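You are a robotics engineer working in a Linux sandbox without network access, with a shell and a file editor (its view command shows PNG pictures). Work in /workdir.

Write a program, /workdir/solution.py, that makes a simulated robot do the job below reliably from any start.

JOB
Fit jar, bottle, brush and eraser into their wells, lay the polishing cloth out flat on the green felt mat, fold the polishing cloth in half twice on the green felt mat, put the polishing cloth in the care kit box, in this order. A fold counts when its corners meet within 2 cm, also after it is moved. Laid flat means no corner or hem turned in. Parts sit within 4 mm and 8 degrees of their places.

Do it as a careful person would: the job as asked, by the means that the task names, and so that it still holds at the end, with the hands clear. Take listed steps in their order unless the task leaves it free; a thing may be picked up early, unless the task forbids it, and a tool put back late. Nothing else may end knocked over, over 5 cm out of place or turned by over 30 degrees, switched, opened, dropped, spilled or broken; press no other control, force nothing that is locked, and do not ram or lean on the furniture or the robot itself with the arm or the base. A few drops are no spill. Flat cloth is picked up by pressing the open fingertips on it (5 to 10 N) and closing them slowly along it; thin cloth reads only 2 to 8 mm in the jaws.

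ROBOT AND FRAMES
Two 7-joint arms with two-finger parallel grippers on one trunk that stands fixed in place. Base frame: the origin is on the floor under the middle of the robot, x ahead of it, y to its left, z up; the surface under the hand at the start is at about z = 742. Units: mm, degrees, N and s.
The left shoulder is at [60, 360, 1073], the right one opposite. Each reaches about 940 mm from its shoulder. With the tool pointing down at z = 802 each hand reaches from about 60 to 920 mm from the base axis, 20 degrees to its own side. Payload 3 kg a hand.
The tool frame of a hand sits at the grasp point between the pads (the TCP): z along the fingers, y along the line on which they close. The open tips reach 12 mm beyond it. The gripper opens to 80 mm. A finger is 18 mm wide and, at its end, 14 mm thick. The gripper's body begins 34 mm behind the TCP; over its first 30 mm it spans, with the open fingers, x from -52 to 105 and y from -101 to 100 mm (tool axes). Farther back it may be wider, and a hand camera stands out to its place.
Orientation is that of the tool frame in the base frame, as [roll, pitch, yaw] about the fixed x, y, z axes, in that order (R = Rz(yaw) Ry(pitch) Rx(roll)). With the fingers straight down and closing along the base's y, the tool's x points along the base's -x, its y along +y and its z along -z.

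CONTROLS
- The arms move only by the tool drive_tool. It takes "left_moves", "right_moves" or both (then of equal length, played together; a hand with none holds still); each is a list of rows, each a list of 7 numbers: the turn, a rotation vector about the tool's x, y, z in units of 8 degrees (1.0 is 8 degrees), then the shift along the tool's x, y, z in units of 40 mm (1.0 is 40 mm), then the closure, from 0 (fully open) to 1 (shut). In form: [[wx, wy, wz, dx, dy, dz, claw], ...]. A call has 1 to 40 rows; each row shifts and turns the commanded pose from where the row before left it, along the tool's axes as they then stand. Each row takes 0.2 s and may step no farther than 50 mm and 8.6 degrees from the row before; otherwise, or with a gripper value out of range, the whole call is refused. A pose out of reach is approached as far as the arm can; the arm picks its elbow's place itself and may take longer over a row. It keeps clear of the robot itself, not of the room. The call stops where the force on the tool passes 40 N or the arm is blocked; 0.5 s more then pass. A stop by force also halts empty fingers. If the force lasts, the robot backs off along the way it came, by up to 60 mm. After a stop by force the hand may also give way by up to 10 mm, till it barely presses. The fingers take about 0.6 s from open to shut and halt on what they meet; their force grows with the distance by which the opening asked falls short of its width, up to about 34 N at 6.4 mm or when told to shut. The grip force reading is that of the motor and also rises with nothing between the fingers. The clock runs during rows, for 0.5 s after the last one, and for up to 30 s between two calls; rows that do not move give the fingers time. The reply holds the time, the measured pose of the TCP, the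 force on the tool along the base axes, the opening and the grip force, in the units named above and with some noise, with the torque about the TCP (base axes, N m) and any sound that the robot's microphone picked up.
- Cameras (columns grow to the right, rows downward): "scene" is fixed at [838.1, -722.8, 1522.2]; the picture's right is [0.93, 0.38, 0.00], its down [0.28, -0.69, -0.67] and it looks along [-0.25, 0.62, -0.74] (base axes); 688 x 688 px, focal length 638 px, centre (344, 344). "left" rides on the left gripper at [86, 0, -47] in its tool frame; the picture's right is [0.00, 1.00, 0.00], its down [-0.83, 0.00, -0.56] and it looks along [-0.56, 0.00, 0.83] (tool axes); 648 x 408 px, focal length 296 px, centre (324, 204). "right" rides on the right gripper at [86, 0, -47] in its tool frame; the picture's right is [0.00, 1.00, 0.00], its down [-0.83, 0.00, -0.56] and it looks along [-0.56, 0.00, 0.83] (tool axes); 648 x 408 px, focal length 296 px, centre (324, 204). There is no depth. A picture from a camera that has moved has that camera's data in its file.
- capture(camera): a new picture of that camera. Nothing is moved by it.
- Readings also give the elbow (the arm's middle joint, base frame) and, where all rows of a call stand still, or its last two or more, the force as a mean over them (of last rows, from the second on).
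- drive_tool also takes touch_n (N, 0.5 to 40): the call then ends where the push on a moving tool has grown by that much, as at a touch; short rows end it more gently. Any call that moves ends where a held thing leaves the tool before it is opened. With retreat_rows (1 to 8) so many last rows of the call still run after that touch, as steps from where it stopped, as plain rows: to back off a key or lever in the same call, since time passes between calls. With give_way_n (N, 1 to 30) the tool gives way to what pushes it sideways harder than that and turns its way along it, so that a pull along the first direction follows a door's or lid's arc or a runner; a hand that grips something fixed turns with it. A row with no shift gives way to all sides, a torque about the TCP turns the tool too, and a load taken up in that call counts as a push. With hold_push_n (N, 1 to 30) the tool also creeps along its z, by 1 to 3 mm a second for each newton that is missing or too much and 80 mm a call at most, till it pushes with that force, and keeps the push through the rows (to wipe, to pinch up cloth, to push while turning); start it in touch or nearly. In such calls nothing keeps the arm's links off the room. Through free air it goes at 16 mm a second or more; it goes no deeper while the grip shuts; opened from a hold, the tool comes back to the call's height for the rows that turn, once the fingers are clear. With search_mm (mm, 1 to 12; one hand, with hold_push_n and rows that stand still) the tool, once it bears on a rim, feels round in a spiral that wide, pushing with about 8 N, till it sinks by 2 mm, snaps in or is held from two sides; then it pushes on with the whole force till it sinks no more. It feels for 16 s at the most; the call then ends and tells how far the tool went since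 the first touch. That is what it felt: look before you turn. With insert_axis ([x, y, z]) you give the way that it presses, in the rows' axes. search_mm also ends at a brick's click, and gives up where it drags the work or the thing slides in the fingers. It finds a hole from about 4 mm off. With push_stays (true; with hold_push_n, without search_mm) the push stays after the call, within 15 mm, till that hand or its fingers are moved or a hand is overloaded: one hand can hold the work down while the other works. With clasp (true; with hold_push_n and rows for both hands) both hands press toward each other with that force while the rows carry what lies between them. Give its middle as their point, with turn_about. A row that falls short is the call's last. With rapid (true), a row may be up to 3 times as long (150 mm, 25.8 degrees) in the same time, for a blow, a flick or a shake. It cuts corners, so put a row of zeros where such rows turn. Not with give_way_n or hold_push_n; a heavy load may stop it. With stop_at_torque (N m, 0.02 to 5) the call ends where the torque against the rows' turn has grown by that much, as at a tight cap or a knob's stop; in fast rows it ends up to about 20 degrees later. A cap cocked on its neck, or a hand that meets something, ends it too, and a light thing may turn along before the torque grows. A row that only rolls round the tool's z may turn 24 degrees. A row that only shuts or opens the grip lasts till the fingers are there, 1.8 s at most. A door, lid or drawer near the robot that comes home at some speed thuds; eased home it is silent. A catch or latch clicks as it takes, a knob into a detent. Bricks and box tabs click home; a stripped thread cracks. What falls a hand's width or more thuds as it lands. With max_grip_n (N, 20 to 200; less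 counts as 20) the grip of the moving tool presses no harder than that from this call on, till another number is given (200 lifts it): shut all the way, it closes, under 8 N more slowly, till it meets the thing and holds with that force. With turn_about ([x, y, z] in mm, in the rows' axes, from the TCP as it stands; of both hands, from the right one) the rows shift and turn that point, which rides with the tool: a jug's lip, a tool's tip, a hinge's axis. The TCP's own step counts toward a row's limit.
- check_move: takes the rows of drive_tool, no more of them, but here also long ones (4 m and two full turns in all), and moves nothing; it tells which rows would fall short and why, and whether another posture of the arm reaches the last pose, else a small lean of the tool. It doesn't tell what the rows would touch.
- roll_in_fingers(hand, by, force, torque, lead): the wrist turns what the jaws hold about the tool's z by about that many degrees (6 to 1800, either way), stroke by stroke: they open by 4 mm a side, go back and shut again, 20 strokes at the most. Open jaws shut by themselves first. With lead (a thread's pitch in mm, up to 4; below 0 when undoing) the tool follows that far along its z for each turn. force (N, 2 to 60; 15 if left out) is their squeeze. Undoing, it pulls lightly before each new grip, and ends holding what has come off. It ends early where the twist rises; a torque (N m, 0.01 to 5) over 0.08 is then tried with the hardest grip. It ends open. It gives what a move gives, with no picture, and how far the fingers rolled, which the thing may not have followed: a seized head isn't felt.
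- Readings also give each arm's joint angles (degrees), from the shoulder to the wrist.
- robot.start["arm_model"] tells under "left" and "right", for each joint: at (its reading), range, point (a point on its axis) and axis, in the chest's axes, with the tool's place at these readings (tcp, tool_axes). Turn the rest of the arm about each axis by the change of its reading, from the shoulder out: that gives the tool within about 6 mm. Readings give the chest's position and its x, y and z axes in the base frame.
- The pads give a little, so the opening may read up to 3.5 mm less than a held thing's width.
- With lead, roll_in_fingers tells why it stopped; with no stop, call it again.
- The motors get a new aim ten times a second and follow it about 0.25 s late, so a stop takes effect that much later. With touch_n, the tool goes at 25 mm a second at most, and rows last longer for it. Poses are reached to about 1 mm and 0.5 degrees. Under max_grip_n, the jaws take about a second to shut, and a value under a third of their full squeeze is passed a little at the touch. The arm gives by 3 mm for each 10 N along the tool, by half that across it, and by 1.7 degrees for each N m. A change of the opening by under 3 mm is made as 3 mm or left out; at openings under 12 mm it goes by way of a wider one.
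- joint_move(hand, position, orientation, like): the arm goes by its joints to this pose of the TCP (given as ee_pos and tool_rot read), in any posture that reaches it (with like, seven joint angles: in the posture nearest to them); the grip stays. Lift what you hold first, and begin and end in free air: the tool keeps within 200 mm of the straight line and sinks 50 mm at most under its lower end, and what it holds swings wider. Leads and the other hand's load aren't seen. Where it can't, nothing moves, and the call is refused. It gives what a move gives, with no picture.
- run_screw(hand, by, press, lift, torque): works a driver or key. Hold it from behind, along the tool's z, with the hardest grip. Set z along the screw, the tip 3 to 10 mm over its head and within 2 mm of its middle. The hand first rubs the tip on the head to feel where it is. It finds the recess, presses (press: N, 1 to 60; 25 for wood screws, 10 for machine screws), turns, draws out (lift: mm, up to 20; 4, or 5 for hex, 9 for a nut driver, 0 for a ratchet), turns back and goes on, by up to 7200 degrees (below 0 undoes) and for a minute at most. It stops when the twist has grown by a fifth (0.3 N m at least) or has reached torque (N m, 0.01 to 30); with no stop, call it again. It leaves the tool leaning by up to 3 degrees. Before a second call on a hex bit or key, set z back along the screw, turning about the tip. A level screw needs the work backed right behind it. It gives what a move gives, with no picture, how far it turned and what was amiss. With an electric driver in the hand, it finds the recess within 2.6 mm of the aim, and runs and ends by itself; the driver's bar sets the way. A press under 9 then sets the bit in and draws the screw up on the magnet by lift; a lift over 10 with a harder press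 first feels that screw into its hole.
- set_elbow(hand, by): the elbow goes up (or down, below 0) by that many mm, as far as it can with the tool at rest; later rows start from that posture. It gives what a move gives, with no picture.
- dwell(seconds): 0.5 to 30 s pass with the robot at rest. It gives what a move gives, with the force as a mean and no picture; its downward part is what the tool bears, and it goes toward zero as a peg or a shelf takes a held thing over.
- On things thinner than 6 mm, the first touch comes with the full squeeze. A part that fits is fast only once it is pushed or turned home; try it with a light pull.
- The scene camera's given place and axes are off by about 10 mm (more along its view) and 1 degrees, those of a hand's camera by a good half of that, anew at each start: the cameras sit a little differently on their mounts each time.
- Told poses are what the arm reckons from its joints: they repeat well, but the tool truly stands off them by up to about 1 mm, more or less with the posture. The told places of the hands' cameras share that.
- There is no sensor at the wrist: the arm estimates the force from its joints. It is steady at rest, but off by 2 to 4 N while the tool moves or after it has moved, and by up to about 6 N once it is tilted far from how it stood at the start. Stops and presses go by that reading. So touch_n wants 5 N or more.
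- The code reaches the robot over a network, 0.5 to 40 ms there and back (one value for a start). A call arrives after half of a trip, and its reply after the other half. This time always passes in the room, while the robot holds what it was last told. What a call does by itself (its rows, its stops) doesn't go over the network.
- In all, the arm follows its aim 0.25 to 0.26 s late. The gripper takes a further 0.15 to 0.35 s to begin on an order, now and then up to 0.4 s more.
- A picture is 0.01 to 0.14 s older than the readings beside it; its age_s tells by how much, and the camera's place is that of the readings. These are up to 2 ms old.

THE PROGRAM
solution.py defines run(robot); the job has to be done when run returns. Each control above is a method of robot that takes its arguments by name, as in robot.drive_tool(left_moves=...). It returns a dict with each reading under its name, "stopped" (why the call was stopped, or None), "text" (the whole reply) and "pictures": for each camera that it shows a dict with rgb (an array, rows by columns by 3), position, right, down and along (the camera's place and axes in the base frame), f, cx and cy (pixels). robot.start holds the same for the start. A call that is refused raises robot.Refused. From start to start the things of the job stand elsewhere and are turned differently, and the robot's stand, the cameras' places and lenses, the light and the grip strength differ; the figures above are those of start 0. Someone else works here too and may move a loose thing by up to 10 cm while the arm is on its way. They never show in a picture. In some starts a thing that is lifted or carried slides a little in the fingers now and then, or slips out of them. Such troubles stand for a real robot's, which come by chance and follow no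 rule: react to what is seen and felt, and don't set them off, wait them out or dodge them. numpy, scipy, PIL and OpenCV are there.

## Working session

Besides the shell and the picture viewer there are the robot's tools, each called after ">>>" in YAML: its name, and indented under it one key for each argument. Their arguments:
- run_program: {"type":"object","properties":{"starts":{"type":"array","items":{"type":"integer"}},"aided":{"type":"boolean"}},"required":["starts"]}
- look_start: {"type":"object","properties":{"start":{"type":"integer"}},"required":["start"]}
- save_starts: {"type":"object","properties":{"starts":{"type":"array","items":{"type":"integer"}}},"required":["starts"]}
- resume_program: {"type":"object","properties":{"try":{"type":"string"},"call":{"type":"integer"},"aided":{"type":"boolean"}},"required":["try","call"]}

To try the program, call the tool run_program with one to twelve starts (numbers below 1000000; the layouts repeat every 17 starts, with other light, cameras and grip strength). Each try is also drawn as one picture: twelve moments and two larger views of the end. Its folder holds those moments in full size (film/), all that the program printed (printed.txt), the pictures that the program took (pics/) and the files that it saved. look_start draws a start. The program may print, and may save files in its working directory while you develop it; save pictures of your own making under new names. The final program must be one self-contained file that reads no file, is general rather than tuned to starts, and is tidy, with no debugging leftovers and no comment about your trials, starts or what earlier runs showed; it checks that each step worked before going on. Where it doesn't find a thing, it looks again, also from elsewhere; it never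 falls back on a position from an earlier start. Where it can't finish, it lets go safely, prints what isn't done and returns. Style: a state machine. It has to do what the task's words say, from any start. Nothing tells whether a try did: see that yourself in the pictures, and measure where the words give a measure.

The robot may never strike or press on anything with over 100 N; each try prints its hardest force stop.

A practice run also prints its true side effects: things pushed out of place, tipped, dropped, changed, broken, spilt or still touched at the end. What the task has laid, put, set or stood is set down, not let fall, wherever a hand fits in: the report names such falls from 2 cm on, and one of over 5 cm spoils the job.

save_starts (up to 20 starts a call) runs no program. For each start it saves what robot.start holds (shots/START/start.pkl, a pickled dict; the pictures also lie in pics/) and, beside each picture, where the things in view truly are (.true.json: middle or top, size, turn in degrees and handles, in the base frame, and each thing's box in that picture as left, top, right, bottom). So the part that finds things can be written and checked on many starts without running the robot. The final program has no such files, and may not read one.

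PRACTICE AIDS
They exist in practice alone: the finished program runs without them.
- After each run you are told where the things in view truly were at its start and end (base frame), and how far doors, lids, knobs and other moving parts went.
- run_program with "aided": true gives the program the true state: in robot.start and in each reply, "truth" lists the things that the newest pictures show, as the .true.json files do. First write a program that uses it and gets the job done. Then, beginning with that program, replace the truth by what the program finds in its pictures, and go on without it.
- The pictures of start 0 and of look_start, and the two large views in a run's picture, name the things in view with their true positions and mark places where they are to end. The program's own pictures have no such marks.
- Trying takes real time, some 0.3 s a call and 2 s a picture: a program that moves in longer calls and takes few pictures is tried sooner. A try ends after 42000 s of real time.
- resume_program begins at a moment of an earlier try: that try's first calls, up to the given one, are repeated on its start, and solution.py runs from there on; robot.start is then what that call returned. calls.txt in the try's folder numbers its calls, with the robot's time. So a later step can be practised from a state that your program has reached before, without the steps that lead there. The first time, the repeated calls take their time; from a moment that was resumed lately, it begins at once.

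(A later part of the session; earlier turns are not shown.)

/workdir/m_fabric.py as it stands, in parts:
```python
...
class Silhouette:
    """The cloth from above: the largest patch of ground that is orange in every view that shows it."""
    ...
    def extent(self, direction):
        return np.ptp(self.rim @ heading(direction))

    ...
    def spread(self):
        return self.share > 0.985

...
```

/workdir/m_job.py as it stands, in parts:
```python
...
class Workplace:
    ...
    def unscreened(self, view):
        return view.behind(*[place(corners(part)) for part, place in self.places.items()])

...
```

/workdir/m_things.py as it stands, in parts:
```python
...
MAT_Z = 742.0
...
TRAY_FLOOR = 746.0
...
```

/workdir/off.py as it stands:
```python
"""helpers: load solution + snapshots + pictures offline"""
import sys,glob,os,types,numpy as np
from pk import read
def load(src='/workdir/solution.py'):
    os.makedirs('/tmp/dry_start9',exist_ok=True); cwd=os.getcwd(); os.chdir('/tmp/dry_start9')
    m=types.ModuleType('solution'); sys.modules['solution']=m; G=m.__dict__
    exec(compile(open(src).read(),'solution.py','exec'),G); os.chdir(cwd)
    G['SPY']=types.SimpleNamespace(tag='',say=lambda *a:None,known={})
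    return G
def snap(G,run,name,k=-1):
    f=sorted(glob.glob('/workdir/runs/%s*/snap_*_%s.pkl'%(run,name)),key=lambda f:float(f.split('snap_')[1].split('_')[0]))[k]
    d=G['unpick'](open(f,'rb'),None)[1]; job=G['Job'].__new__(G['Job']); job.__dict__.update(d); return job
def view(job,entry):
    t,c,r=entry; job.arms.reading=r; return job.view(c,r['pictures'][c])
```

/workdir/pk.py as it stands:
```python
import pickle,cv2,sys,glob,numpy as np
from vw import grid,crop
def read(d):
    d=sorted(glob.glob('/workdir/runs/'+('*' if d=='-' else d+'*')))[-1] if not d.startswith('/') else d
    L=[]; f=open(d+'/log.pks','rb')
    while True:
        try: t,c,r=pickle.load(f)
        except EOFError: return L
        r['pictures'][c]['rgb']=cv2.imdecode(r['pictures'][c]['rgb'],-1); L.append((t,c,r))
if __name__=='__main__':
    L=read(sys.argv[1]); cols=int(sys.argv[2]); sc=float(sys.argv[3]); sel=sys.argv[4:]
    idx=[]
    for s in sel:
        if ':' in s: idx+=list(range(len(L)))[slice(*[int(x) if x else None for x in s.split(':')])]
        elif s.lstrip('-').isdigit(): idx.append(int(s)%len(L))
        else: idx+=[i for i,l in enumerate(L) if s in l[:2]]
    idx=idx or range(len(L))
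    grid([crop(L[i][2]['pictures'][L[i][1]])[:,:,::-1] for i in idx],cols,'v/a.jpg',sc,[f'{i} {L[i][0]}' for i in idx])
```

```bash
cd /workdir && sed -n 1,31p solution.py && sed -n 1007,1122p solution.py && ls runs | sed 's/_start.*//' | uniq -c | awk '$1>=6{printf "%s(%s) ", $2,$1}'; echo; nproc
```

```text
import math
from collections import Counter
from contextlib import suppress
from copy import copy
from dataclasses import dataclass
from functools import cache, cached_property
from itertools import product, takewhile

import cv2
import numpy as np
from scipy import ndimage
from scipy.optimize import least_squares
from scipy.spatial.transform import Rotation


# ---------------------------------------------------------------------------
# Poses and motion
#
# A pose is [x, y, z, yaw, pitch, roll]. All zero angles: fingers down, closing
# along the base's y, camera on the robot's side. Pitch swings the fingertips
# away from the camera, roll swings them to the left.
# ---------------------------------------------------------------------------

HANDS = ("left", "right")
FINGERS_DOWN = np.diag([-1.0, 1.0, -1.0])
FULL_OPENING = 80.0
TIP_LENGTH = 12.0
TRAVEL_Z = 890.0
UP = np.array([0.0, 0.0, 1.0])


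class GiveUp(Exception):
    """The job can't go on."""


@dataclass
class Hold:
    """A part in a hand: grip is the tool's frame in the part's, goal is where the part is going."""
    hand: str
    part: Part
    grip: Frame
    goal: Frame
    into_well: bool
    may_lean: bool = False
    release: np.ndarray = None
    first_look: Frame = None
    misses: int = 0


class Workplace:
    """The robot with what it knows about the table."""

    def __init__(self, robot):
        self.robot = robot
        self.arms = Arms(robot)
        self.cameras = {hand: Camera() for hand in HANDS}
        self.mat = self.box = None
        self.places = {}
        self.hints = {}
        self.seated = []

    def view(self, hand, picture):
        return View(self.cameras[hand], picture, Frame.of_tool(self.arms.pose(hand)), self.arms.opening(hand))

    def look(self, hand):
        return self.view(hand, self.robot.capture(camera=hand)["pictures"][hand])

    def bring(self, hand, pose, gap=FULL_OPENING, height=TRAVEL_Z):
        """Moves one empty hand to pose, with the other one out of its way."""
        other = OTHER[hand]
        if np.linalg.norm(self.arms.aim[other][:3] - PARK[other][:3]) > 10:
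            self.arms.travel({other: PARK[other]}, {other: FULL_OPENING})
        self.arms.travel({hand: pose}, {hand: gap}, height)

    def look_at(self, target, height=1000, turn=0, pitches=STEEP):
        """A picture of target by the hand nearer to it, turned so far from pointing straight at it."""
        hand = "right" if target[1] < 40 else "left"
        yaw = bearing(target[:2] - SHOULDERS[hand][:2]) / 2 + (turn if hand == "right" else -turn)
        self.bring(hand, look_pose(hand, target[:2], height, yaw, pitches))
        return self.look(hand)

    def obstacles(self, but=None):
        return box_obstacles(self.box) + [Obstacle.of_part(part, place) for part, place in self.places.items()
                                          if part != but]

    def floor(self, points):
        """The points moved down or up onto whatever level lies under them."""
        local = self.box.inverse()(points)
        inside = np.all(np.abs(local[:, :2]) < np.array(BOX_SIZE) / 2, axis=1)
        level = np.where(local[:, 0] > TRAY_CENTRE[0] + TRAY_SIZE[0] / 2, INSERT_TOP, TRAY_FLOOR)
        return np.c_[points[:, :2], np.where(inside, level, MAT_Z)]

    def spots(self, part, points):
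        """Those of the points, brought onto the floor, where no other part stands."""
        spots = self.floor(points)
        for other, place in self.places.items():
            if other != part:
                spots = spots[Obstacle.of_part(other, place).beside(spots) > 4]
        return spots

    def spot_part(self, part, views, points):
        """Looks for a part standing over one of the points and notes its place. Returns whether it was found."""
        score, place = find_part(part, views, self.spots(part, points))
        if score < 0.35:
            return False
        model = fit_part(part, views, place, (5, 5, 0), 8 * UP)
        if score > SURE or model.support > 0.7:
            self.places[part] = model.place
        return part in self.places

    def doubt(self, part):
        """Forgets a part's place, but for where to look first."""
        self.hints[part] = self.places.pop(part)(part.middle)

    def unscreened(self, view):
        return view.behind(*[place(corners(part)) for part, place in self.places.items()])

    def check_box(self, *views):
        """Fits the box anew, after a search if it is not where it was."""
        views = [self.unscreened(view) for view in views]
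        for start in (lambda: self.box, lambda: find_box(views, self.mat)[1]):
            model = Model(start() or self.box, box_outline(self.seated), (5, 5, 0, 0, 0, 1), darker_inside=True)
            fit([model], views, (5, 2, 1))
            if model.support > 0.8:
                self.box = model.place
                self.places.update({part: part.seat(self.box) for part in self.seated})
                return

    def sits_in_well(self, part, views):
        seat = part.seat(self.box)
        model = Model(seat, part_outline(part, INSERT_TOP - WELL_FLOOR), (1, 1, 6, 0, 0, 0))
        views = [view.behind(*[place(corners(other)) for other, place in self.places.items() if other != part])
                 for view in views]
        fit([model], views, (5, 2, 1))
        coloured = part_probes(part).agreement(views, seat.origin[None], seat.axes)[0] > 0.1
        miss = model.place.origin - seat.origin
        return coloured and model.support > 0.65 and np.abs(miss[:2]).max() < 4 and -8 < miss[2] < 3

    def check_seat(self, part, views):
        """Notes the part as seated if the pictures show it down in its well. Returns whether they do."""
        if self.sits_in_well(part, views):
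            self.hints.pop(part, None)
            self.places[part] = part.seat(self.box)
            self.seated.append(part)
        return part in self.seated


054(6) 056(12) 057(6) 068(12) 069(12) 070(12) 073(12) 074(12) 079(12) 080(12) 081(12) 088(12) 092(12) 093(12) 094(12) 095(12) 096(12) 097(12) 098(12) 099(12) 100(12) 101(12) 105(12) 108(12) 109(12) 122(12) 133(12) 135(12) 136(12) 142(12) 148(12) 151(12) 166(12) 172(12) 
2
```

```bash
cd /workdir && for f in rep.py lay.py pk2.py sq.py x4.py x13.py build.py; do echo "=== $f"; cat $f; done; ls runs/151_start*/ | head -30; ls runs/166_start*/ | head
```

```text
=== rep.py
# python3 rep.py RUN...: one line a try: states, fold-1 pair gaps, scoop openings, spreads on the mat and in the box, force stops
import sys,glob,re,numpy as np
from itertools import groupby
AB={'smooth_cloth':'sm','centre_cloth':'ce','fold_once':'F1','fold_twice':'F2','free_corner':'CORNER','place_strip':'ps','place_packet':'pp','take_packet':'tp','stow_packet':'st','check_packet':'ck','check_parts':'cp','inspect_part':'insp','search_part':'SEARCH','stand_part':'stand','take_part':'t','insert_part':'i','square_packet':'sq','jog_packet':'jog','free_part':'FREE'}
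for r in sys.argv[1:]:
  for d in sorted(glob.glob('/workdir/runs/'+r+'*'),key=lambda d:int(d.split('start')[-1])):
    st='';S=[];Ms=[];f1=[];F=[];sc=[];shut=0;t=0
    for l in open(d+'/trace.txt'):
        if l.startswith('=='):
            st=l.split()[1]; S.append(st); shut=0
            if st=='fold_twice': Ms=[]
        m=re.match(r'\s+truth polishing cloth (\[\[.*\]\])(.*)',l)
        if m:
            C=np.array(eval(m[1])); D=np.linalg.norm(C[:,None]-C[None],axis=2)
            if st=='place_strip': f1.append('%d/%d'%(D[0,3],D[1,2]))
            elif 'fold_twice' in S and st not in('fold_twice',): Ms.append(AB.get(st,st)+'%d'%D.max())
        if l.startswith('#') and 't=' in l:
            t=float(re.search(r't=([\d.]+)',l)[1])
            if re.search('passed its|blocked',l.split('|')[0]) and 'touch_n' not in l: F.append(AB.get(st,st)+l.split()[0])
            if st=='fold_twice':
                if "max_grip_n': 20}" in l: shut=1
                elif shut==1: sc.append('/'.join(re.findall(r' o([\d.]+) g',l))); shut=2
    S=[AB.get(s,s) for s in S if s not in('choose_part','let_go','carry_part','study_cloth','survey')]
    P=open(d+'/printed.txt').read(); m=re.search(r'Stopped: (.*)',P); n=re.search(r'Not done: (.*)',P)
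    k=next((i for i,s in enumerate(S) if s in('sm','ce','F1')),len(S))
    odd=[s for s in S[:k] if s not in('t','i')]
    seq=' '.join(s+(str(c) if c>1 else '') for s,c in((s,len(list(g))) for s,g in groupby(x for x in S[k:] if x not in('ps','pp','ck','cp','st','sq'))))
    print(d.split('start')[-1],'%ds'%t,'t%d i%d'%(S[:k].count('t'),S[:k].count('i')),*odd,'|',seq,'| f1',*dict.fromkeys(f1[:1]+f1[-1:]),'|',*sc,'|',*Ms,'|',*F,m[1][:60] if m else '', n[1][:40] if n and not m else '')
=== lay.py
# python3 lay.py run...: layers' corners relative to the bottom one (along, across the diagonal), before the stow, after it, at the end
import sys,glob,re,numpy as np
A=[]
for r in sys.argv[1:]:
  for d in sorted(glob.glob('/workdir/runs/'+r+'*'),key=lambda d:int(d.split('start')[-1])):
    st='';b=a=e=None
    for l in open(d+'/trace.txt'):
        if l.startswith('=='): st=l.split()[1]
        m=re.match(r'\s+truth polishing cloth (\[\[.*\]\])',l)
        if m:
            C=np.array(eval(m[1]),float)
            if st in('place_packet','square_packet','take_packet'): b=C
            elif st in('check_packet','jog_packet','check_parts'):
                a=C if a is None else a; e=C
    if b is None or a is None: continue
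    def loc(C,y):
        u=np.array([np.cos(np.radians(y)),np.sin(np.radians(y))]); D=(C-C[0])[[3,2,1],:2]; return np.c_[D@u,D@[-u[1],u[0]]]
    sp=lambda C:np.linalg.norm(C[:,None]-C[None],axis=2).max()
    B,Aa,E=loc(b,45),loc(a,135),loc(e,135); A.append((B,Aa,E))
    f=lambda M:' '.join('%3d,%3d'%tuple(v) for v in M.round())
    print(d.split('/')[-1].replace('_start',' ').ljust(9),f(B),'|',f(Aa),'|',f(E),'| %d %d %d'%(sp(b),sp(a),sp(e)))
A=np.array(A); print('median   ',*[f(M)+' |' for M in np.median(A,0)]); print('sd       ',*[f(M)+' |' for M in np.std(A,0)])
=== pk2.py
# corners relative to c0 at every look from the pat on, in the packet's own frame (u: along fold-2 flip, v: toward the open edge)
import sys,glob,re,numpy as np
for d in sorted(sum([glob.glob('/workdir/runs/'+r+'*') for r in sys.argv[1:]],[])):
    st='';on=False;out=[]
    for l in open(d+'/trace.txt'):
        if l.startswith('=='):
            st=l.split()[1]
            if st=='fold_twice': out=[]
            on=on or st=='place_packet'
        m=re.match(r'\s+truth polishing cloth (\[\[.*\]\])(.*)',l)
        if m and (on or st=='fold_twice'):
            C=np.array(eval(m[1])); M=max(np.linalg.norm(a-b) for a in C for b in C); D=(C[1:]-C[0])[:,:2]
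            if st.startswith(('check','knock','jog')): D=D@np.array([[0,-1],[1,0]])
            t='%s %s M%d'%(st[:2],' '.join('%d,%d'%tuple(p) for p in D),M)
            if st=='fold_twice': out=[t]
            elif not out or out[-1][3:]!=t[3:]: out.append(t)
    print(d[-3:],' | '.join(out))
=== sq.py
# compact: last resting corner offsets per state
import sys,glob,re,numpy as np
def spread(C): return max(round(float(np.linalg.norm(np.subtract(C[i],C[j])))) for i in range(4) for j in range(4))
for d in sorted(glob.glob('/workdir/runs/'+sys.argv[1]+'*')):
    v=[l for l in open(d+'/printed.txt').read().split('\n') if 'VARIANT' in l or 'Stopped' in l]
    print(d.split('/')[-1],*[x[x.find('Stopped'):] if 'Stopped' in x else x for x in v]); st=''; cur=None; grip=''
    for l in open(d+'/trace.txt'):
        if l.startswith('=='): st=l.split()[1]
        m=re.match(r'\s+truth polishing cloth (\[\[.*\]\])(.*)',l)
        if m: cur=np.array(eval(m[1])),m[2]
        if "'max_grip_n': 20}" in l: grip=re.findall(r' o([\d.]+) g',l)
        if '> cloth share' in l and cur and spread(cur[0])<120:
            C=cur[0]; print('   %-11s MAX %2d'%(st,spread(C)),' '.join('%d,%d'%tuple(p) for p in (C-C.mean(0)).round()[:,:2]),'z',cur[1].split()[-1][:3],*grip); grip=''
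=== x4.py

def show(self,tag,*hands):
    old=SPY.tag; SPY.tag=tag; SPY.known.pop('polishing cloth',None)
    for h in hands: self.look(h) if h in HANDS else self.robot.capture(camera=h)
    t=SPY.known.get('polishing cloth'); SPY.tag=old; hs=[h for h in hands if h in HANDS] or ['right']
    SPY.say('   @',tag,t and t[0],t and t[-1],'o',[self.arms.opening(h) for h in hs],self.arms.pose(hs[0])[:3].round().astype(int).tolist())
Job.show=show
=== x13.py

_carry=ClothWork.carry_cloth
def carry_cloth(self,poses,way,rows,**k):
    if rows is FIRST_LIFT: self.show('pinched','left','right')
    if rows is SECOND_LAY: self.show('Dlift','right')
    _carry(self,poses,way,rows,**k)
    if rows is SECOND_LAY: self.show('over','right')
ClothWork.carry_cloth=carry_cloth
_spread=ClothWork.spread_out
def spread_out(self,*a):
    if SPY.tag=='fold_twice': self.show('risen','right')
    _spread(self,*a)
    if SPY.tag=='fold_twice': self.show('after','right')
ClothWork.spread_out=spread_out
_sq=ClothStates.square_packet
def square_packet(self):
    c=self.cloth; note('missing %.1f share %.3f'%(np.linalg.norm(c.rim-c.square_tip(c.yaw-135),axis=1).min(),c.share))
    return _sq(self)
ClothStates.square_packet=square_packet
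=== build.py
"""python3 build.py [dev [resume_run_dir [state]]]"""
import sys,os
names=[n for n in('head','motion','things','plan','vision','fabric','job','cloth','main') if os.path.exists(f'/workdir/m_{n}.py')]
parts=[open(f'/workdir/m_{n}.py').read().strip('\n') for n in names]
src='\n\n\n'.join(parts)+'\n'
if len(sys.argv)>1:
    src+='\n\nRESUME=%r\nSTOP=%r\n'%(sys.argv[2:],os.environ.get('STOP',''))+open('/workdir/devjob.py').read()+''.join(open(f).read() for f in os.environ.get('EXTRA','').split())
open('/workdir/solution.py','w').write(src)
compile(src,'solution.py','exec'); print(len(src.split('\n')),'lines')
runs/151_start414/:
calls.txt
film
film.png
log.pks
pics
printed.txt
snap_0.0_001_survey.pkl
snap_102.4_017_choose_part.pkl
snap_102.4_018_take_part.pkl
snap_111.3_019_carry_part.pkl
snap_118.7_020_insert_part.pkl
snap_123.6_021_let_go.pkl
snap_126.5_022_choose_part.pkl
snap_126.5_023_study_cloth.pkl
snap_136.3_024_smooth_cloth.pkl
snap_148.6_025_study_cloth.pkl
snap_157.1_026_smooth_cloth.pkl
snap_17.7_002_choose_part.pkl
snap_17.7_003_take_part.pkl
snap_172.3_027_study_cloth.pkl
snap_179.6_028_centre_cloth.pkl
snap_192.7_029_study_cloth.pkl
snap_200.5_030_fold_once.pkl
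snap_225.9_031_place_strip.pkl
snap_233.2_032_press_crease.pkl
snap_260.0_033_place_strip.pkl
snap_267.7_034_fold_twice.pkl
snap_303.4_035_place_packet.pkl
snap_324.4_036_place_packet.pkl
runs/166_start431/:
calls.txt
film
film.png
log.pks
pics
printed.txt
snap_0.0_001_survey.pkl
snap_101.8_017_choose_part.pkl
snap_101.8_018_take_part.pkl
```

```bash
cd /workdir && cat devjob.py | head -80; ls runs/151_start414/ | tail -14; grep -n "cloth share\|^==\|truth polishing" runs/151_start414/trace.txt | tail -32 | cut -c1-220
```

```text
import pickle,time,glob,os,traceback,io
np.set_printoptions(precision=1,suppress=True,linewidth=200)
class Spy:
    def __init__(s,robot):
        s.r=robot; s.start=robot.start; s.Refused=robot.Refused; s.log=[]; s.n=0; s.truth=robot.start.get('truth'); s.last=robot.start; s.tag=''
        s.f=open('trace.txt','w'); s.pic=open('log.pks','wb'); s.k=0; s.known={}
    def say(s,*a): print(*a,file=s.f,flush=True)
    def __getattr__(s,name):
        def f(**k):
            t=time.time(); r=getattr(s.r,name)(**k); s.n+=1
            if 'clock' in r:
                s.last=r
                hs=[h for h in HANDS if h+'_moves' in k or k.get('hand')==h]
                line='#%d t=%.1f real %.0f n=%d %s %s'%(s.n,r['clock'],time.time()-t,len(k.get('left_moves') or k.get('right_moves') or []),{a:b for a,b in k.items() if 'moves' not in a} or '',r['stopped'] or '')
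                for h in hs: line+=' | %s %s %s F%s o%.1f g%.0f'%(h[0],r[h+'_ee_pos'],r[h+'_tool_rot'],r[h+'_force'],r[h+'_opening'],r[h+'_grip_force'])
                extra=[l for l in r['text'].split('\n') if not l.startswith(('left','right','clock','chest','stopped')) or ' hand' in l[:12]]
                s.say(line,*extra)
            if name=='capture':
                d={**s.last,**r}; c=k['camera']; p=dict(d['pictures'][c]); p['rgb']=cv2.imencode('.png',p['rgb'],[cv2.IMWRITE_PNG_COMPRESSION,1])[1]; d['pictures']={c:p}
                pickle.dump((s.tag,c,d),s.pic); s.pic.flush(); s.say('#%d pic %d %s %s'%(s.n,s.k,c,s.tag)); s.k+=1
                for t in r.get('truth',[]):
                    n=t['name']; v=np.array(t.get('own_corners') or t.get('centre') or t.get('top')).round().astype(int).tolist()
                    v=(v,t.get('turn'),t.get('lies_open'),t.get('top_z'))
                    if s.known.get(n)!=v:
                        s.known[n]=v; s.say('     truth',n,*[x for x in v if x is not None])
            return r
        return f
class Pick(pickle.Pickler):
    def persistent_id(s,o):
        if isinstance(o,Spy): return 'spy'
        if isinstance(o,Part): return 'part:'+o.name
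        if isinstance(o,type) and o.__name__ in globals() and globals()[o.__name__] is o: return 'class:'+o.__name__
def unpick(f,spy):
    u=pickle.Unpickler(f)
    u.persistent_load=lambda i: spy if i=='spy' else next(p for p in PARTS if p.name==i[5:]) if i[:5]=='part:' else globals()[i[6:]]
    return u.load()
QUIET=('choose_part','let_go','carry_part','study_cloth','take_part','survey','insert_part','place_strip','place_packet')
def note(*a): SPY.say('   >',*a)
def spread(C): return [round(float(np.linalg.norm(np.subtract(C[i],C[j])))) for i,j in((0,1),(1,2),(2,3),(3,0),(0,2),(1,3))]
_see=ClothStates.see_cloth
def see_noted(self,*a,**k):
    c=_see(self,*a,**k); K=c.corners(c.yaw); t=SPY.known.get('polishing cloth')
    note('cloth share %.3f yaw %.1f'%(c.share,c.yaw),c.centre.round(),K.astype(int).tolist(),spread(K),'TRUE',t and (spread(t[0]),t[2:]))
    return c
ClothStates.see_cloth=see_noted
def run(robot):
    global SPY
    SPY=spy=Spy(robot); job=Job(spy); name='survey'
    if RESUME:
        best=None
        for f in glob.glob('/workdir/runs/%s*/snap_*.pkl'%RESUME[0]):
            if abs(float(f.split('snap_')[1].split('_')[0])-robot.start['clock'])<0.6 and (best is None or f>best): 
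                d=unpick(open(f,'rb'),spy)
                if np.allclose(d[1]['arms'].reading['right_ee_pos']+d[1]['arms'].reading['left_ee_pos'],robot.start['right_ee_pos']+robot.start['left_ee_pos'],atol=1): best=f; name,state=d
        job.__dict__.update(state); name=RESUME[1] if len(RESUME)>1 else name
    k=[0]
    def wrapped(n,fn):
        def w():
            spy.tag=n; k[0]+=1
            with open('snap_%.1f_%03d_%s.pkl'%(job.arms.reading['clock'],k[0],n),'wb') as f: Pick(f).dump((n,{a:b for a,b in job.__dict__.items() if type(b).__name__!="function"}))
            spy.say('== %s %s (after call %d)'%(n,job.part.name if job.part else '',spy.n)); n in QUIET or print(n,end=' ')
            if n in STOP.split(','): return None
            t=time.process_time(); nxt=fn(); spy.say('   cpu %.1f'%(time.process_time()-t)); return nxt
        w.__name__=n; return w
    import inspect,re
    src=open('/workdir/solution.py').read()
    for n in set(re.findall(r'self\.(\w+)(?= if | else |$|,|\))',src,re.M))|{name}:
        fn=getattr(type(job),n,None)
        if inspect.isfunction(fn) and len(inspect.signature(fn).parameters)==1 and 'def %s(self)'%n in src: setattr(job,n,wrapped(n,getattr(job,n)))
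    job.survey_=getattr(job,name)
    try: job.run(job.survey_)
    except Exception: traceback.print_exc(); spy.say(traceback.format_exc())
snap_46.9_005_insert_part.pkl
snap_52.3_006_let_go.pkl
snap_55.2_007_choose_part.pkl
snap_55.2_008_take_part.pkl
snap_65.3_009_carry_part.pkl
snap_69.8_010_insert_part.pkl
snap_74.9_011_let_go.pkl
snap_78.0_012_choose_part.pkl
snap_78.0_013_take_part.pkl
snap_87.7_014_carry_part.pkl
snap_93.3_015_insert_part.pkl
snap_99.5_016_let_go.pkl
solution.py
trace.txt
300:   > cloth share 1.013 yaw -0.4 [669. 101.] [[528, 258], [504, -42], [810, -49], [821, 254]] [301, 306, 303, 293, 417, 434] TRUE ([302, 305, 304, 292, 416, 434], (0.98, 748.0))
302:== fold_once  (after call 143)
318:     truth polishing cloth [[545, 259, 744], [525, -45, 743], [792, -50, 743], [801, 256, 743]] 0.88 762.0
331:== place_strip  (after call 160)
337:     truth polishing cloth [[661, 262, 743], [664, -44, 744], [666, -43, 745], [673, 261, 745]] 0.53 762.0
340:   > cloth share 0.520 yaw -2.7 [599. 107.] [[525, 265], [512, -48], [665, -46], [675, 261]] [313, 153, 307, 150, 341, 349] TRUE ([306, 2, 304, 12, 305, 305], (0.53, 762.0))
342:== press_crease  (after call 165)
367:== place_strip  (after call 187)
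373:     truth polishing cloth [[661, 262, 743], [663, -44, 744], [662, -40, 746], [667, 260, 745]] 0.53 757.0
375:   > cloth share 0.524 yaw -1.8 [592. 110.] [[518, 262], [507, -40], [663, -44], [669, 261]] [302, 156, 305, 151, 339, 342] TRUE ([306, 5, 300, 7, 302, 304], (0.53, 757.0))
377:== fold_twice  (after call 192)
394:     truth polishing cloth [[665, 255, 743], [661, 1, 775], [660, 2, 782], [671, 254, 746]] 0.43 798.0
398:     truth polishing cloth [[665, 255, 743], [661, 1, 775], [660, 2, 782], [671, 254, 746]] 0.43 798.0
404:     truth polishing cloth [[663, 259, 743], [668, 212, 750], [667, 213, 756], [669, 258, 747]] 0.25 772.0
411:     truth polishing cloth [[663, 260, 743], [668, 255, 754], [669, 260, 746], [668, 260, 745]] 0.27 766.0
418:     truth polishing cloth [[666, 274, 743], [672, 271, 752], [672, 274, 746], [672, 274, 745]] 0.27 764.0
422:== place_packet  (after call 217)
429:   > cloth share 0.264 yaw -5.7 [596. 206.] [[524, 292], [514, 142], [673, 127], [675, 272]] [150, 160, 145, 152, 222, 207] TRUE ([11, 7, 1, 6, 7, 8], (0.27, 764.0))
441:== place_packet  (after call 230)
447:     truth polishing cloth [[678, 27, 743], [684, 24, 753], [684, 27, 746], [683, 28, 745]] 0.27 764.0
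449:   > cloth share 0.267 yaw 2.3 [612. -49.] [[532, 30], [539, -123], [698, -119], [684, 26]] [153, 159, 146, 152, 223, 208] TRUE ([12, 8, 2, 5, 7, 9], (0.27, 764.0))
451:== square_packet  (after call 235)
471:== take_packet  (after call 251)
477:     truth polishing cloth [[685, 29, 743], [679, 26, 757], [679, 28, 746], [682, 28, 745]] 0.27 764.0
480:   > cloth share 0.263 yaw 3.5 [610. -50.] [[529, 27], [539, -125], [699, -116], [683, 27]] [152, 160, 144, 154, 222, 209] TRUE ([16, 11, 3, 4, 7, 13], (0.27, 764.0))
493:== stow_packet  (after call 265)
498:== check_packet  (after call 268)
502:     truth polishing cloth [[537, -311, 747], [550, -320, 756], [546, -320, 750], [542, -319, 749]] 0.27 769.0
506:== jog_packet  (after call 271)
517:== check_packet  (after call 278)
521:     truth polishing cloth [[516, -271, 747], [521, -271, 757], [517, -271, 750], [516, -271, 749]] 0.27 765.0
525:== check_parts  (after call 281)
```

```bash
cd /workdir && for r in 142 148 151 166; do echo "-- $r"; python3 rep.py ${r}_; done; cat sil.py sn.py | head -60
```

```text
-- 142
368 416s t4 i4 | sm2 ce F1 press_crease F2 tp jog | f1 8/5 | 5.9/7.0 | pp13 tp17 ck15 ck12 |  
369 470s t4 i6 SEARCH insp | sm2 ce F1 press_crease F2 tp jog | f1 7/5 8/6 | 6.3/14.3 | pp12 tp14 ck22 ck11 |  
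370 429s t4 i5 | sm2 ce F1 press_crease F2 tp jog | f1 9/3 7/3 | 6.4/3.5 | pp11 tp15 ck16 ck10 |  
371 426s t5 i4 insp | sm2 ce F1 press_crease F2 tp jog | f1 7/5 7/6 | 5.9/9.7 | pp13 tp13 ck21 ck12 |  
372 536s t7 i4 insp insp insp | sm2 ce F1 press_crease F22 tp jog | f1 7/6 5/8 | 11.4/6.6 5.9/7.3 | pp14 tp14 ck27 ck14 |  
373 442s t5 i5 insp | sm2 ce F1 press_crease F2 tp jog | f1 8/6 7/7 | 6.0/3.2 | pp12 tp13 ck19 ck13 |  
374 491s t7 i4 insp insp insp | sm2 ce F1 press_crease F2 tp jog | f1 9/6 9/7 | 6.6/14.0 | pp10 tp16 ck22 ck10 |  
375 458s t5 i4 stand insp | sm2 ce F1 press_crease F2 tp jog | f1 8/6 6/8 | 6.2/12.7 | pp11 tp16 ck18 ck11 | sq#277  
376 717s t6 i4 insp insp | sm2 ce F1 press_crease F27 tp jog | f1 11/6 6/28 | 3.4/4.9 3.4/11.8 3.4/6.5 3.4/4.9 3.4/11.0 3.4/6.1 3.4/4.2 | pp15 tp9 ck25 ck13 |  
377 396s t4 i4 | sm2 ce F1 press_crease F2 tp jog | f1 9/5 8/6 | 6.4/3.2 | pp11 tp19 ck18 ck13 |  
378 456s t4 i4 | sm2 ce F1 press_crease F2 tp jog | f1 7/5 5/3 | 5.1/5.0 | pp19 pp22 pp21 tp28 ck29 ck19 |  
379 476s t6 i4 insp insp | sm2 ce F1 press_crease F2 tp jog | f1 8/3 7/5 | 6.3/14.1 | pp12 tp16 ck18 ck10 | tp#306  
-- 148
380 469s t4 i4 | sm2 ce F1 press_crease F22 tp jog | f1 7/5 4/8 | 8.4/1.9 7.0/4.1 | pp30 tp31 ck24 ck20 | tp#293  
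381 782s t5 i4 insp | sm2 ce F1 press_crease F28 sm10 | f1 7/3 3/20 | 6.3/3.0 7.8/3.0 3.0/3.3 3.0/3.7 3.0/3.7 3.0/3.3 3.0/3.0 15.5/3.3 | study_cloth306 study_cloth304 study_cloth303 study_cloth308 study_cloth308 study_cloth308 study_cloth307 study_cloth305 study_cloth308 | F2#261 F2#282 study_cloth does not succeed. 
382 433s t4 i4 | sm2 ce F1 press_crease F2 tp jog | f1 9/5 8/7 | 5.9/3.4 | pp16 tp15 ck24 ck10 |  
383 622s t8 i11 insp stand insp insp insp | sm2 ce F1 press_crease F22 tp jog | f1 4/3 3/4 | 6.1/2.4 6.8/5.1 | pp12 tp21 ck11 ck11 |  
384 477s t4 i8 | sm2 ce F1 press_crease F22 tp jog | f1 10/5 8/6 | 9.2/1.9 5.2/4.2 | pp12 tp12 ck15 ck11 | F2#232  
395 549s t4 i4 | sm2 ce F1 press_crease F24 tp jog | f1 7/3 4/18 | 6.0/1.9 0.0/4.6 2.9/4.6 4.8/4.3 | pp29 tp25 ck29 ck22 |  
396 425s t4 i8 | sm2 ce F1 press_crease F2 tp jog | f1 10/5 7/7 | 5.7/3.6 | pp12 tp15 ck16 ck13 | F2#221 F2#223  
398 553s t7 i4 insp insp insp | sm2 ce F1 press_crease F22 tp jog | f1 9/4 5/5 | 5.7/1.9 7.0/3.2 | pp12 tp12 ck15 ck8 |  
399 655s t5 i4 insp | sm2 ce F1 press_crease F25 sm10 | f1 8/4 8/8 | 6.2/2.6 4.7/2.7 3.1/3.2 4.0/3.4 3.8/3.4 | study_cloth310 study_cloth312 study_cloth313 study_cloth310 study_cloth312 study_cloth313 study_cloth309 study_cloth311 study_cloth311 | study_cloth does not succeed. 
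400 449s t4 i4 | sm2 ce F1 press_crease F22 tp jog | f1 4/4 3/6 | 5.3/2.6 5.0/4.0 | pp17 tp14 ck15 ck13 |  
401 444s t5 i4 insp | sm2 ce F1 press_crease F2 tp jog | f1 8/6 6/9 | 8.3/7.0 | pp11 tp8 ck13 ck7 | F2#225  
412 431s t4 i5 | sm2 ce F1 press_crease F2 tp jog | f1 8/3 4/5 | 6.0/3.4 | pp12 tp13 ck21 ck10 |  
-- 151
414 424s t4 i4 | sm2 ce F1 press_crease F2 tp jog | f1 12/2 6/4 | 6.2/7.4 | pp12 tp15 ck18 ck11 |  
415 430s t4 i5 | sm2 ce F1 press_crease F2 tp jog | f1 9/5 9/6 | 5.9/13.9 | pp16 tp18 ck20 ck12 |  
416 572s t4 i4 SEARCH | sm2 ce F1 press_crease F2 smooth_strip F2 smooth_strip F2 tp jog | f1 11/3 6/3 | 6.0/2.6 6.8/2.9 6.5/3.1 | pp13 tp12 ck16 ck9 |  
417 873s t5 i4 insp | sm2 ce F1 press_crease F2 smooth_strip F2 smooth_strip F2 smooth_strip F2 smooth_strip F2 smooth_strip F2 smooth_strip F2 tp jog | f1 8/10 11/13 | 2.6/3.8 3.2/3.2 3.8/3.5 9.9/3.2 3.5/3.2 3.5/4.2 3.8/3.8 | pp25 tp27 ck31 ck29 | F2#412 F2#413  
418 537s t4 i4 | sm2 ce F1 press_crease F2 smooth_strip F2 smooth_strip F2 tp jog | f1 9/5 6/7 | 10.8/6.6 6.0/2.4 6.0/4.0 | pp12 tp9 ck18 ck9 |  
419 411s t4 i4 | sm2 ce F1 press_crease F2 tp jog | f1 8/5 6/7 | 5.5/3.2 | pp12 tp14 ck16 ck9 |  
420 587s t5 i4 insp | sm2 ce F1 press_crease F2 smooth_strip F2 smooth_strip F2 tp jog | f1 8/4 6/9 | 11.1/3.6 10.9/3.4 6.1/3.6 | pp19 tp15 ck20 ck12 |  
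421 482s t5 i4 insp | sm2 ce F1 press_crease F2 tp jog | f1 8/4 9/6 | 6.3/3.1 | pp12 tp14 ck24 ck12 |  
422 525s t7 i4 insp insp insp | sm2 ce F1 press_crease F2 tp jog | f1 7/4 7/7 | 6.2/3.4 | pp12 tp12 ck26 ck11 |  
423 408s t5 i4 insp | sm2 ce F1 press_crease F2 tp jog | f1 9/6 7/7 | 5.9/6.3 | pp11 tp17 ck19 ck10 |  
429 434s t4 i4 | sm2 ce F1 press_crease F2 tp jog | f1 7/4 4/7 | 6.2/3.5 | pp20 tp23 ck33 ck15 |  
430 549s t5 i11 stand insp | sm2 ce F1 press_crease F2 smooth_strip F2 tp jog | f1 8/4 6/5 | 10.7/3.1 6.3/3.2 | pp14 tp17 ck13 ck10 |  
-- 166
431 478s t4 i4 | sm2 ce F1 press_crease F2 smooth_strip F2 tp jog | f1 8/5 5/3 | 5.9/3.0 6.7/3.3 | pp13 tp14 ck14 ck12 |  
432 1068s t4 i4 | sm2 ce F1 press_crease F22 smooth_strip F2 smooth_strip F2 smooth_strip F2 smooth_strip F2 smooth_strip F2 smooth_strip F2 smooth_strip F2 smooth_strip F2 smooth_strip F2 smooth_strip F22 tp jog | f1 8/16 3/24 | 3.2/13.3 2.7/5.9 2.7/6.3 2.5/5.9 3.2/5.9 3.0/4.2 2.7/3.2 2.7/2.9 2.7/2.1 2.7/3.2 4.2/3.4 | pp24 tp25 ck34 ck19 |  
433 408s t4 i4 | sm2 ce F1 press_crease F2 tp jog | f1 11/3 6/4 | 5.9/3.4 | pp10 tp17 ck20 ck12 |  
434 420s t4 i5 | sm2 ce F1 press_crease F2 tp jog | f1 7/5 6/6 | 6.1/6.1 | pp13 tp17 ck19 ck12 |  
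435 423s t5 i4 insp | sm2 ce F1 press_crease F2 tp jog | f1 10/5 6/7 | 6.5/3.1 | pp15 tp14 ck29 ck14 |  
436 399s t4 i4 | sm2 ce F1 press_crease F2 tp jog | f1 13/1 7/6 | 5.9/3.3 | pp11 tp14 ck21 ck11 |  
437 458s t4 i5 SEARCH insp | sm2 ce F1 press_crease F2 tp jog | f1 10/5 8/6 | 6.4/6.1 | pp12 tp18 ck22 ck14 |  
438 425s t4 i4 | sm2 ce F1 press_crease F2 tp jog | f1 10/3 8/5 | 7.7/3.1 | pp14 tp14 ck18 ck16 |  
439 466s t4 i4 | sm2 ce F1 press_crease F2 smooth_strip F2 tp jog | f1 9/1 4/1 | 6.0/2.5 6.5/3.5 | pp12 tp19 ck18 ck12 |  
440 739s t5 i4 insp | sm2 ce F1 press_crease F2 smooth_strip F2 smooth_strip F2 smooth_strip F2 smooth_strip F2 smooth_strip F2 tp jog | f1 9/5 5/2 | 5.4/2.5 6.5/2.5 4.0/3.2 6.1/2.5 6.1/2.5 5.8/3.2 | pp9 tp10 ck19 ck10 | F2#268  
441 551s t7 i5 insp insp insp | sm2 ce F1 press_crease F2 smooth_strip F2 tp jog | f1 9/2 6/5 | 8.5/2.3 6.1/3.4 | pp14 tp17 ck13 ck13 |  
442 523s t5 i4 stand insp | sm2 ce F1 press_crease F2 smooth_strip F2 tp jog | f1 13/2 7/5 | 9.6/3.3 6.3/14.8 | pp16 tp14 ck25 ck12 |  
from off import *
G=load(); globals().update({k:v for k,v in G.items() if k[:2]!='__' and k not in('view','snap','read')})
for d in sorted(sum([glob.glob('runs/'+r+'*') for r in sys.argv[1:]],[])):
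    run=d[5:]; L=read(run)
    try: job=snap(G,run,'check_packet')
    except IndexError: continue
    for e in L:
        if e[0] in('jog_packet','check_packet'):
            v=view(job,e); c=Silhouette([job.unscreened(v)],job.mat.origin,TRAY_FLOOR+6)
            R=job.tray.inverse()(np.insert(c.rim,2,0,axis=1))[:,:2]
            t=[t for t in e[2].get('truth',[]) if t['name']=='polishing cloth']; C=np.array(t[0]['own_corners']) if t else np.zeros((1,3))
            print(run[-3:],e[0][:5],'share %.3f yaw %5.1f ext %.0f %.0f  x %.0f..%.0f y %.0f..%.0f corner gap %.0f'%(c.share,c.yaw,c.extent(c.yaw),c.extent(c.yaw+90),R[:,0].min(),R[:,0].max(),R[:,1].min(),R[:,1].max(),np.linalg.norm(R-(-100,99),axis=1).min()),'M %.0f'%max(np.linalg.norm(a-b) for a in C for b in C))
"""from sn import *: G (solution's names), snap(run,state,k) -> job"""
import sys,glob,os,numpy as np,types
m=types.ModuleType('solution'); sys.modules['solution']=m; G=m.__dict__
exec(compile(open('/workdir/solution.py').read(),'solution.py','exec'),G)
def snap(run,name,k=-1):
    fs=sorted(glob.glob('/workdir/runs/%s*/snap_*_%s.pkl'%(run,name)),key=lambda f:int(f.split('snap_')[1].split('_')[1]))
    d=G['unpick'](open(fs[k],'rb'),None)[1]; job=G['Job'].__new__(G['Job']); job.__dict__.update(d); return job
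```

```bash
cd /workdir && cat > fo.py <<'E'
import sys,glob,re
for r in sys.argv[1:]:
  for d in sorted(glob.glob('/workdir/runs/'+r+'_*'),key=lambda d:int(d.split('start')[-1])):
    st='';o=[];n2=0;shut=0
    for l in open(d+'/trace.txt'):
        if l.startswith('=='):
            st=l.split()[1]; shut=0
            n2+= st=='fold_twice'
        if st=='fold_once' and l.startswith('#') and 't=' in l:
            if "max_grip_n': 20}" in l: shut=1
            if shut: o.append('/'.join(re.findall(r' o([\d.]+) g',l)))
    s=int(d.split('start')[-1]); print(r,s,'L%d'%(s%17),'scoops',n2,*o[:4])
E
python3 fo.py 133 135 136 142 148 151 166; ls runs | awk -F_ '$1>=152 && $1<=171' | tr '\n' ' '; diff m_cloth.py old_cloth15.txt | head -60
```

```text
133 332 L9 scoops 1 2.4/2.4 2.4/2.4 2.4/2.4 24.4/24.4
133 333 L10 scoops 3 2.5/2.2 2.5/2.2 2.5/2.2 24.5/24.2
133 334 L11 scoops 1 2.2/2.2 2.4/2.3 2.4/2.3 24.4/24.3
133 335 L12 scoops 2 2.3/2.3 2.3/2.3 2.3/2.3 24.4/24.4
133 336 L13 scoops 1 2.4/2.2 2.4/2.2 2.4/2.2 24.4/24.2
133 337 L14 scoops 0
133 338 L15 scoops 2 2.2/2.2 2.2/2.2 2.2/2.2 24.4/24.4
133 339 L16 scoops 1 2.4/2.4 2.4/2.4 2.4/2.4 24.5/24.5
133 340 L0 scoops 3 2.3/2.3 2.3/2.3 2.3/2.3 24.4/24.4
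133 341 L1 scoops 1 2.3/2.3 2.3/2.3 2.3/2.3 24.4/24.4
133 342 L2 scoops 1 2.6/2.2 2.6/2.2 2.6/2.2 24.3/24.3
133 343 L3 scoops 1 2.4/2.3 2.4/2.3 2.4/2.3 24.4/24.2
135 344 L4 scoops 1 2.4/2.7 2.4/2.7 2.4/2.7 24.5/23.8
135 345 L5 scoops 1 2.4/2.4 2.4/2.4 2.4/2.4 24.5/24.3
135 346 L6 scoops 1 2.3/2.8 2.3/2.8 2.3/2.8 24.4/23.7
135 347 L7 scoops 1 2.4/2.2 2.4/2.2 2.4/2.2 24.3/24.3
135 348 L8 scoops 1 2.4/2.4 2.4/2.4 2.6/2.4 24.5/24.3
135 349 L9 scoops 1 2.3/2.3 2.3/2.3 2.3/2.3 24.4/24.4
135 350 L10 scoops 1 2.5/2.3 2.5/2.3 2.5/2.3 24.3/24.3
135 351 L11 scoops 4 2.4/2.4 2.4/2.4 2.5/2.4 24.5/24.4
135 352 L12 scoops 1 2.4/2.3 2.4/2.3 2.4/2.3 24.4/24.2
135 353 L13 scoops 1 2.2/2.2 2.5/2.5 2.5/2.5 24.5/24.5
135 354 L14 scoops 1 2.4/2.4 2.4/2.4 2.4/2.4 24.3/24.3
135 355 L15 scoops 2 2.5/2.5 2.5/2.5 2.5/2.5 24.5/24.5
136 356 L16 scoops 1 2.3/2.3 2.3/2.3 2.3/2.3 24.4/24.4
136 357 L0 scoops 3 2.5/2.5 2.5/2.5 2.5/2.5 24.5/24.5
136 358 L1 scoops 1 2.4/2.2 2.4/2.2 2.4/2.2 24.4/24.2
136 359 L2 scoops 1 2.5/2.5 2.5/2.5 2.5/2.5 24.4/24.4
136 360 L3 scoops 1 2.4/2.4 2.4/2.4 2.4/2.4 24.4/24.4
136 361 L4 scoops 1 2.5/2.3 2.5/2.3 2.5/2.3 24.3/24.3
136 362 L5 scoops 2 2.2/2.2 2.2/2.2 2.4/2.2 24.4/24.4
136 363 L6 scoops 1 2.2/2.2 2.2/2.2 2.5/2.2 24.5/24.2
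136 364 L7 scoops 1 2.3/2.3 2.3/2.3 2.3/2.3 24.4/24.4
136 365 L8 scoops 1 2.4/2.4 2.4/2.4 2.4/2.4 24.5/24.1
136 366 L9 scoops 2 2.4/2.3 2.4/2.3 2.4/2.3 24.4/24.2
136 367 L10 scoops 1 2.5/2.5 2.5/2.5 2.5/2.5 24.5/24.5
142 368 L11 scoops 1 2.4/2.2 2.4/2.2 2.4/2.2 24.4/24.2
142 369 L12 scoops 1 2.3/2.3 2.3/2.3 2.3/2.3 24.4/24.4
142 370 L13 scoops 1 2.2/2.2 2.2/2.2 2.6/2.2 24.6/24.3
142 371 L14 scoops 1 2.3/2.3 2.3/2.3 2.3/2.3 24.5/24.5
142 372 L15 scoops 2 2.4/2.2 2.4/2.2 2.4/2.2 24.4/24.2
142 373 L16 scoops 1 2.2/2.2 2.2/2.2 2.4/2.2 24.4/24.4
142 374 L0 scoops 1 2.3/2.3 2.3/2.3 2.3/2.3 24.6/24.2
142 375 L1 scoops 1 2.3/2.3 2.3/2.3 2.3/2.3 24.4/24.4
142 376 L2 scoops 7 2.3/2.3 2.3/2.3 2.3/2.3 24.3/24.3
142 377 L3 scoops 1 2.6/2.2 2.6/2.2 2.6/2.2 24.3/24.3
142 378 L4 scoops 1 2.4/2.4 2.4/2.4 2.6/2.4 24.5/24.3
142 379 L5 scoops 1 2.2/2.2 2.2/2.2 2.2/2.2 24.4/24.4
148 380 L6 scoops 2 2.4/2.4 2.4/2.4 2.4/2.4 24.3/24.3
148 381 L7 scoops 8 2.2/2.2 2.2/2.2 2.2/2.2 24.4/24.4
148 382 L8 scoops 1 2.3/2.3 2.3/2.3 2.5/2.3 24.6/24.4
148 383 L9 scoops 2 2.4/2.4 2.4/2.4 2.4/2.4 24.5/24.5
148 384 L10 scoops 2 2.4/2.2 2.4/2.2 2.2/2.2 24.3/24.3
148 395 L4 scoops 4 2.4/2.4 2.4/2.4 2.4/2.4 24.5/24.2
148 396 L5 scoops 1 2.5/2.3 2.5/2.3 2.5/2.3 24.3/24.3
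148 398 L7 scoops 2 2.4/2.4 2.4/2.4 2.4/2.4 24.3/24.3
148 399 L8 scoops 5 2.3/2.3 2.3/2.3 2.3/2.3 24.4/24.3
148 400 L9 scoops 2 2.4/2.5 2.4/2.4 2.4/2.5 24.4/24.5
148 401 L10 scoops 1 2.3/2.3 2.3/2.3 2.3/2.3 24.4/24.2
148 412 L4 scoops 1 2.3/2.3 2.3/2.3 2.6/2.3 23.4/24.4
151 414 L6 scoops 1 2.5/2.2 2.5/2.2 2.8/2.2 23.9/24.2
151 415 L7 scoops 1 2.3/2.3 2.3/2.3 2.3/2.3 24.4/24.4
151 416 L8 scoops 3 2.3/2.3 2.3/2.3 2.6/2.3 24.4/24.4
151 417 L9 scoops 7 2.6/2.6 2.6/2.6 2.6/2.6 24.3/23.4
151 418 L10 scoops 3 2.4/2.4 2.4/2.4 2.4/2.2 24.4/24.4
151 419 L11 scoops 1 2.3/2.3 2.3/2.3 2.3/2.3 24.4/24.4
151 420 L12 scoops 3 2.4/2.4 2.4/2.4 2.4/2.4 24.5/24.3
151 421 L13 scoops 1 2.3/2.3 2.3/2.3 2.3/2.3 24.4/24.4
151 422 L14 scoops 1 2.3/2.3 2.3/2.3 2.4/2.3 24.4/24.3
151 423 L15 scoops 1 2.2/2.2 2.2/2.2 2.2/2.2 24.4/24.4
151 429 L4 scoops 1 2.3/2.3 2.3/2.3 2.3/2.3 24.4/24.4
151 430 L5 scoops 2 2.4/2.3 2.4/2.3 2.4/2.3 24.4/24.3
166 431 L6 scoops 2 2.6/2.2 2.6/2.2 2.6/2.2 23.7/24.4
166 432 L7 scoops 13 2.7/2.5 2.7/2.5 2.7/2.5 23.6/24.3
166 433 L8 scoops 1 2.7/2.4 2.7/2.4 2.7/2.4 23.7/24.4
166 434 L9 scoops 1 2.5/2.5 2.5/2.5 2.5/2.5 23.8/24.5
166 435 L10 scoops 1 2.4/2.4 2.4/2.4 2.4/2.4 24.5/24.5
166 436 L11 scoops 1 2.6/2.2 2.6/2.2 3.0/2.2 24.1/24.4
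166 437 L12 scoops 1 2.6/2.6 2.6/2.6 2.6/2.6 23.7/24.3
166 438 L13 scoops 1 2.4/2.4 2.4/2.4 2.4/2.4 23.4/24.5
166 439 L14 scoops 2 2.5/2.5 2.5/2.5 2.5/2.5 23.5/24.5
166 440 L15 scoops 6 2.5/2.5 2.5/2.5 2.5/2.5 23.8/24.5
166 441 L16 scoops 2 2.5/2.3 2.5/2.3 2.5/2.3 23.6/24.5
166 442 L0 scoops 2 2.6/2.2 2.6/2.2 2.6/2.2 23.7/24.4
152_start417 153_start320 154_start320 155_start320 156_start320 157_start320 158_start320 159_start320 160_start320 161_start320 162_start320 163_start417 164_start417 165_start417 166_start431 166_start432 166_start433 166_start434 166_start435 166_start436 166_start437 166_start438 166_start439 166_start440 166_start441 166_start442 167_start432 168_start432 169_start432 170_start432 171_start417 7a8
> MIDLINE_GAP = 46
310,312c311,313
<         poses = {"left": vec(*left + 35 * heading(yaw), MAT_Z + 45, yaw, 0, 0),
<                  "right": vec(*right - 35 * heading(yaw), MAT_Z + 45, yaw + 180, 0, 0)}
<         if not self.bring_both(poses, PINCH_GAP):
---
>         poses = {"left": vec(*left + 28 * heading(yaw), MAT_Z + 45, yaw, 0, 0),
>                  "right": vec(*right - 28 * heading(yaw), MAT_Z + 45, yaw + 180, 0, 0)}
>         if not self.bring_both(poses, MIDLINE_GAP):
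```

```bash
cd /workdir && cat off.py && cat > sil2.py <<'E'
"""Outline measures of the packet (on the mat before it is taken; in the box at the last look) beside the true corner spread."""
from off import *
G=load(); globals().update({k:v for k,v in G.items() if k[:2]!='__' and k not in('view','snap','read')})
def M(e):
    t=[t for t in e[2].get('truth',[]) if t['name']=='polishing cloth']; C=np.array(t[0]['own_corners']) if t else np.zeros((1,3))
    return max(np.linalg.norm(a-b) for a in C for b in C)
def txt(c): return 'share %.3f ext %3.0f %3.0f'%(c.share,c.extent(c.yaw),c.extent(c.yaw+90))
for d in sorted(sum([glob.glob('runs/'+r+'_*') for r in sys.argv[1:]],[])):
    run=d[5:]; L=read(run)
    try: job=snap(G,run,'check_packet')
    except IndexError: continue
    out=[run]
    e=[e for e in L if e[0]=='take_packet'][0]
    out+=['mat',txt(Silhouette([job.unscreened(view(job,e))],job.mat.origin,MAT_Z+6)),'M %2.0f'%M(e)]
    es=[e for e in L if e[0]=='check_packet']
    for e in (es[0],es[-1]):
        out+=['| box',txt(Silhouette([job.unscreened(view(job,e))],job.mat.origin,TRAY_FLOOR+6)),'M %2.0f'%M(e)]
    print(*out,flush=True)
E
time python3 sil2.py 142 148 151 166 2>&1 | tail -60
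```

```text
"""helpers: load solution + snapshots + pictures offline"""
import sys,glob,os,types,numpy as np
from pk import read
def load(src='/workdir/solution.py'):
    os.makedirs('/tmp/dry_start9',exist_ok=True); cwd=os.getcwd(); os.chdir('/tmp/dry_start9')
    m=types.ModuleType('solution'); sys.modules['solution']=m; G=m.__dict__
    exec(compile(open(src).read(),'solution.py','exec'),G); os.chdir(cwd)
    G['SPY']=types.SimpleNamespace(tag='',say=lambda *a:None,known={})
    return G
def snap(G,run,name,k=-1):
    f=sorted(glob.glob('/workdir/runs/%s*/snap_*_%s.pkl'%(run,name)),key=lambda f:float(f.split('snap_')[1].split('_')[0]))[k]
    d=G['unpick'](open(f,'rb'),None)[1]; job=G['Job'].__new__(G['Job']); job.__dict__.update(d); return job
def view(job,entry):
    t,c,r=entry; job.arms.reading=r; return job.view(c,r['pictures'][c])
Traceback (most recent call last):
  File "/workdir/sil2.py", line 10, in <module>
    try: job=snap(G,run,'check_packet')
             ~~~~^^^^^^^^^^^^^^^^^^^^^^
  File "/workdir/off.py", line 12, in snap
    d=G['unpick'](open(f,'rb'),None)[1]; job=G['Job'].__new__(G['Job']); job.__dict__.update(d); return job
      ~^^^^^^^^^^
KeyError: 'unpick'
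real	0m1.277s
user	0m1.318s
sys	0m0.085s
```

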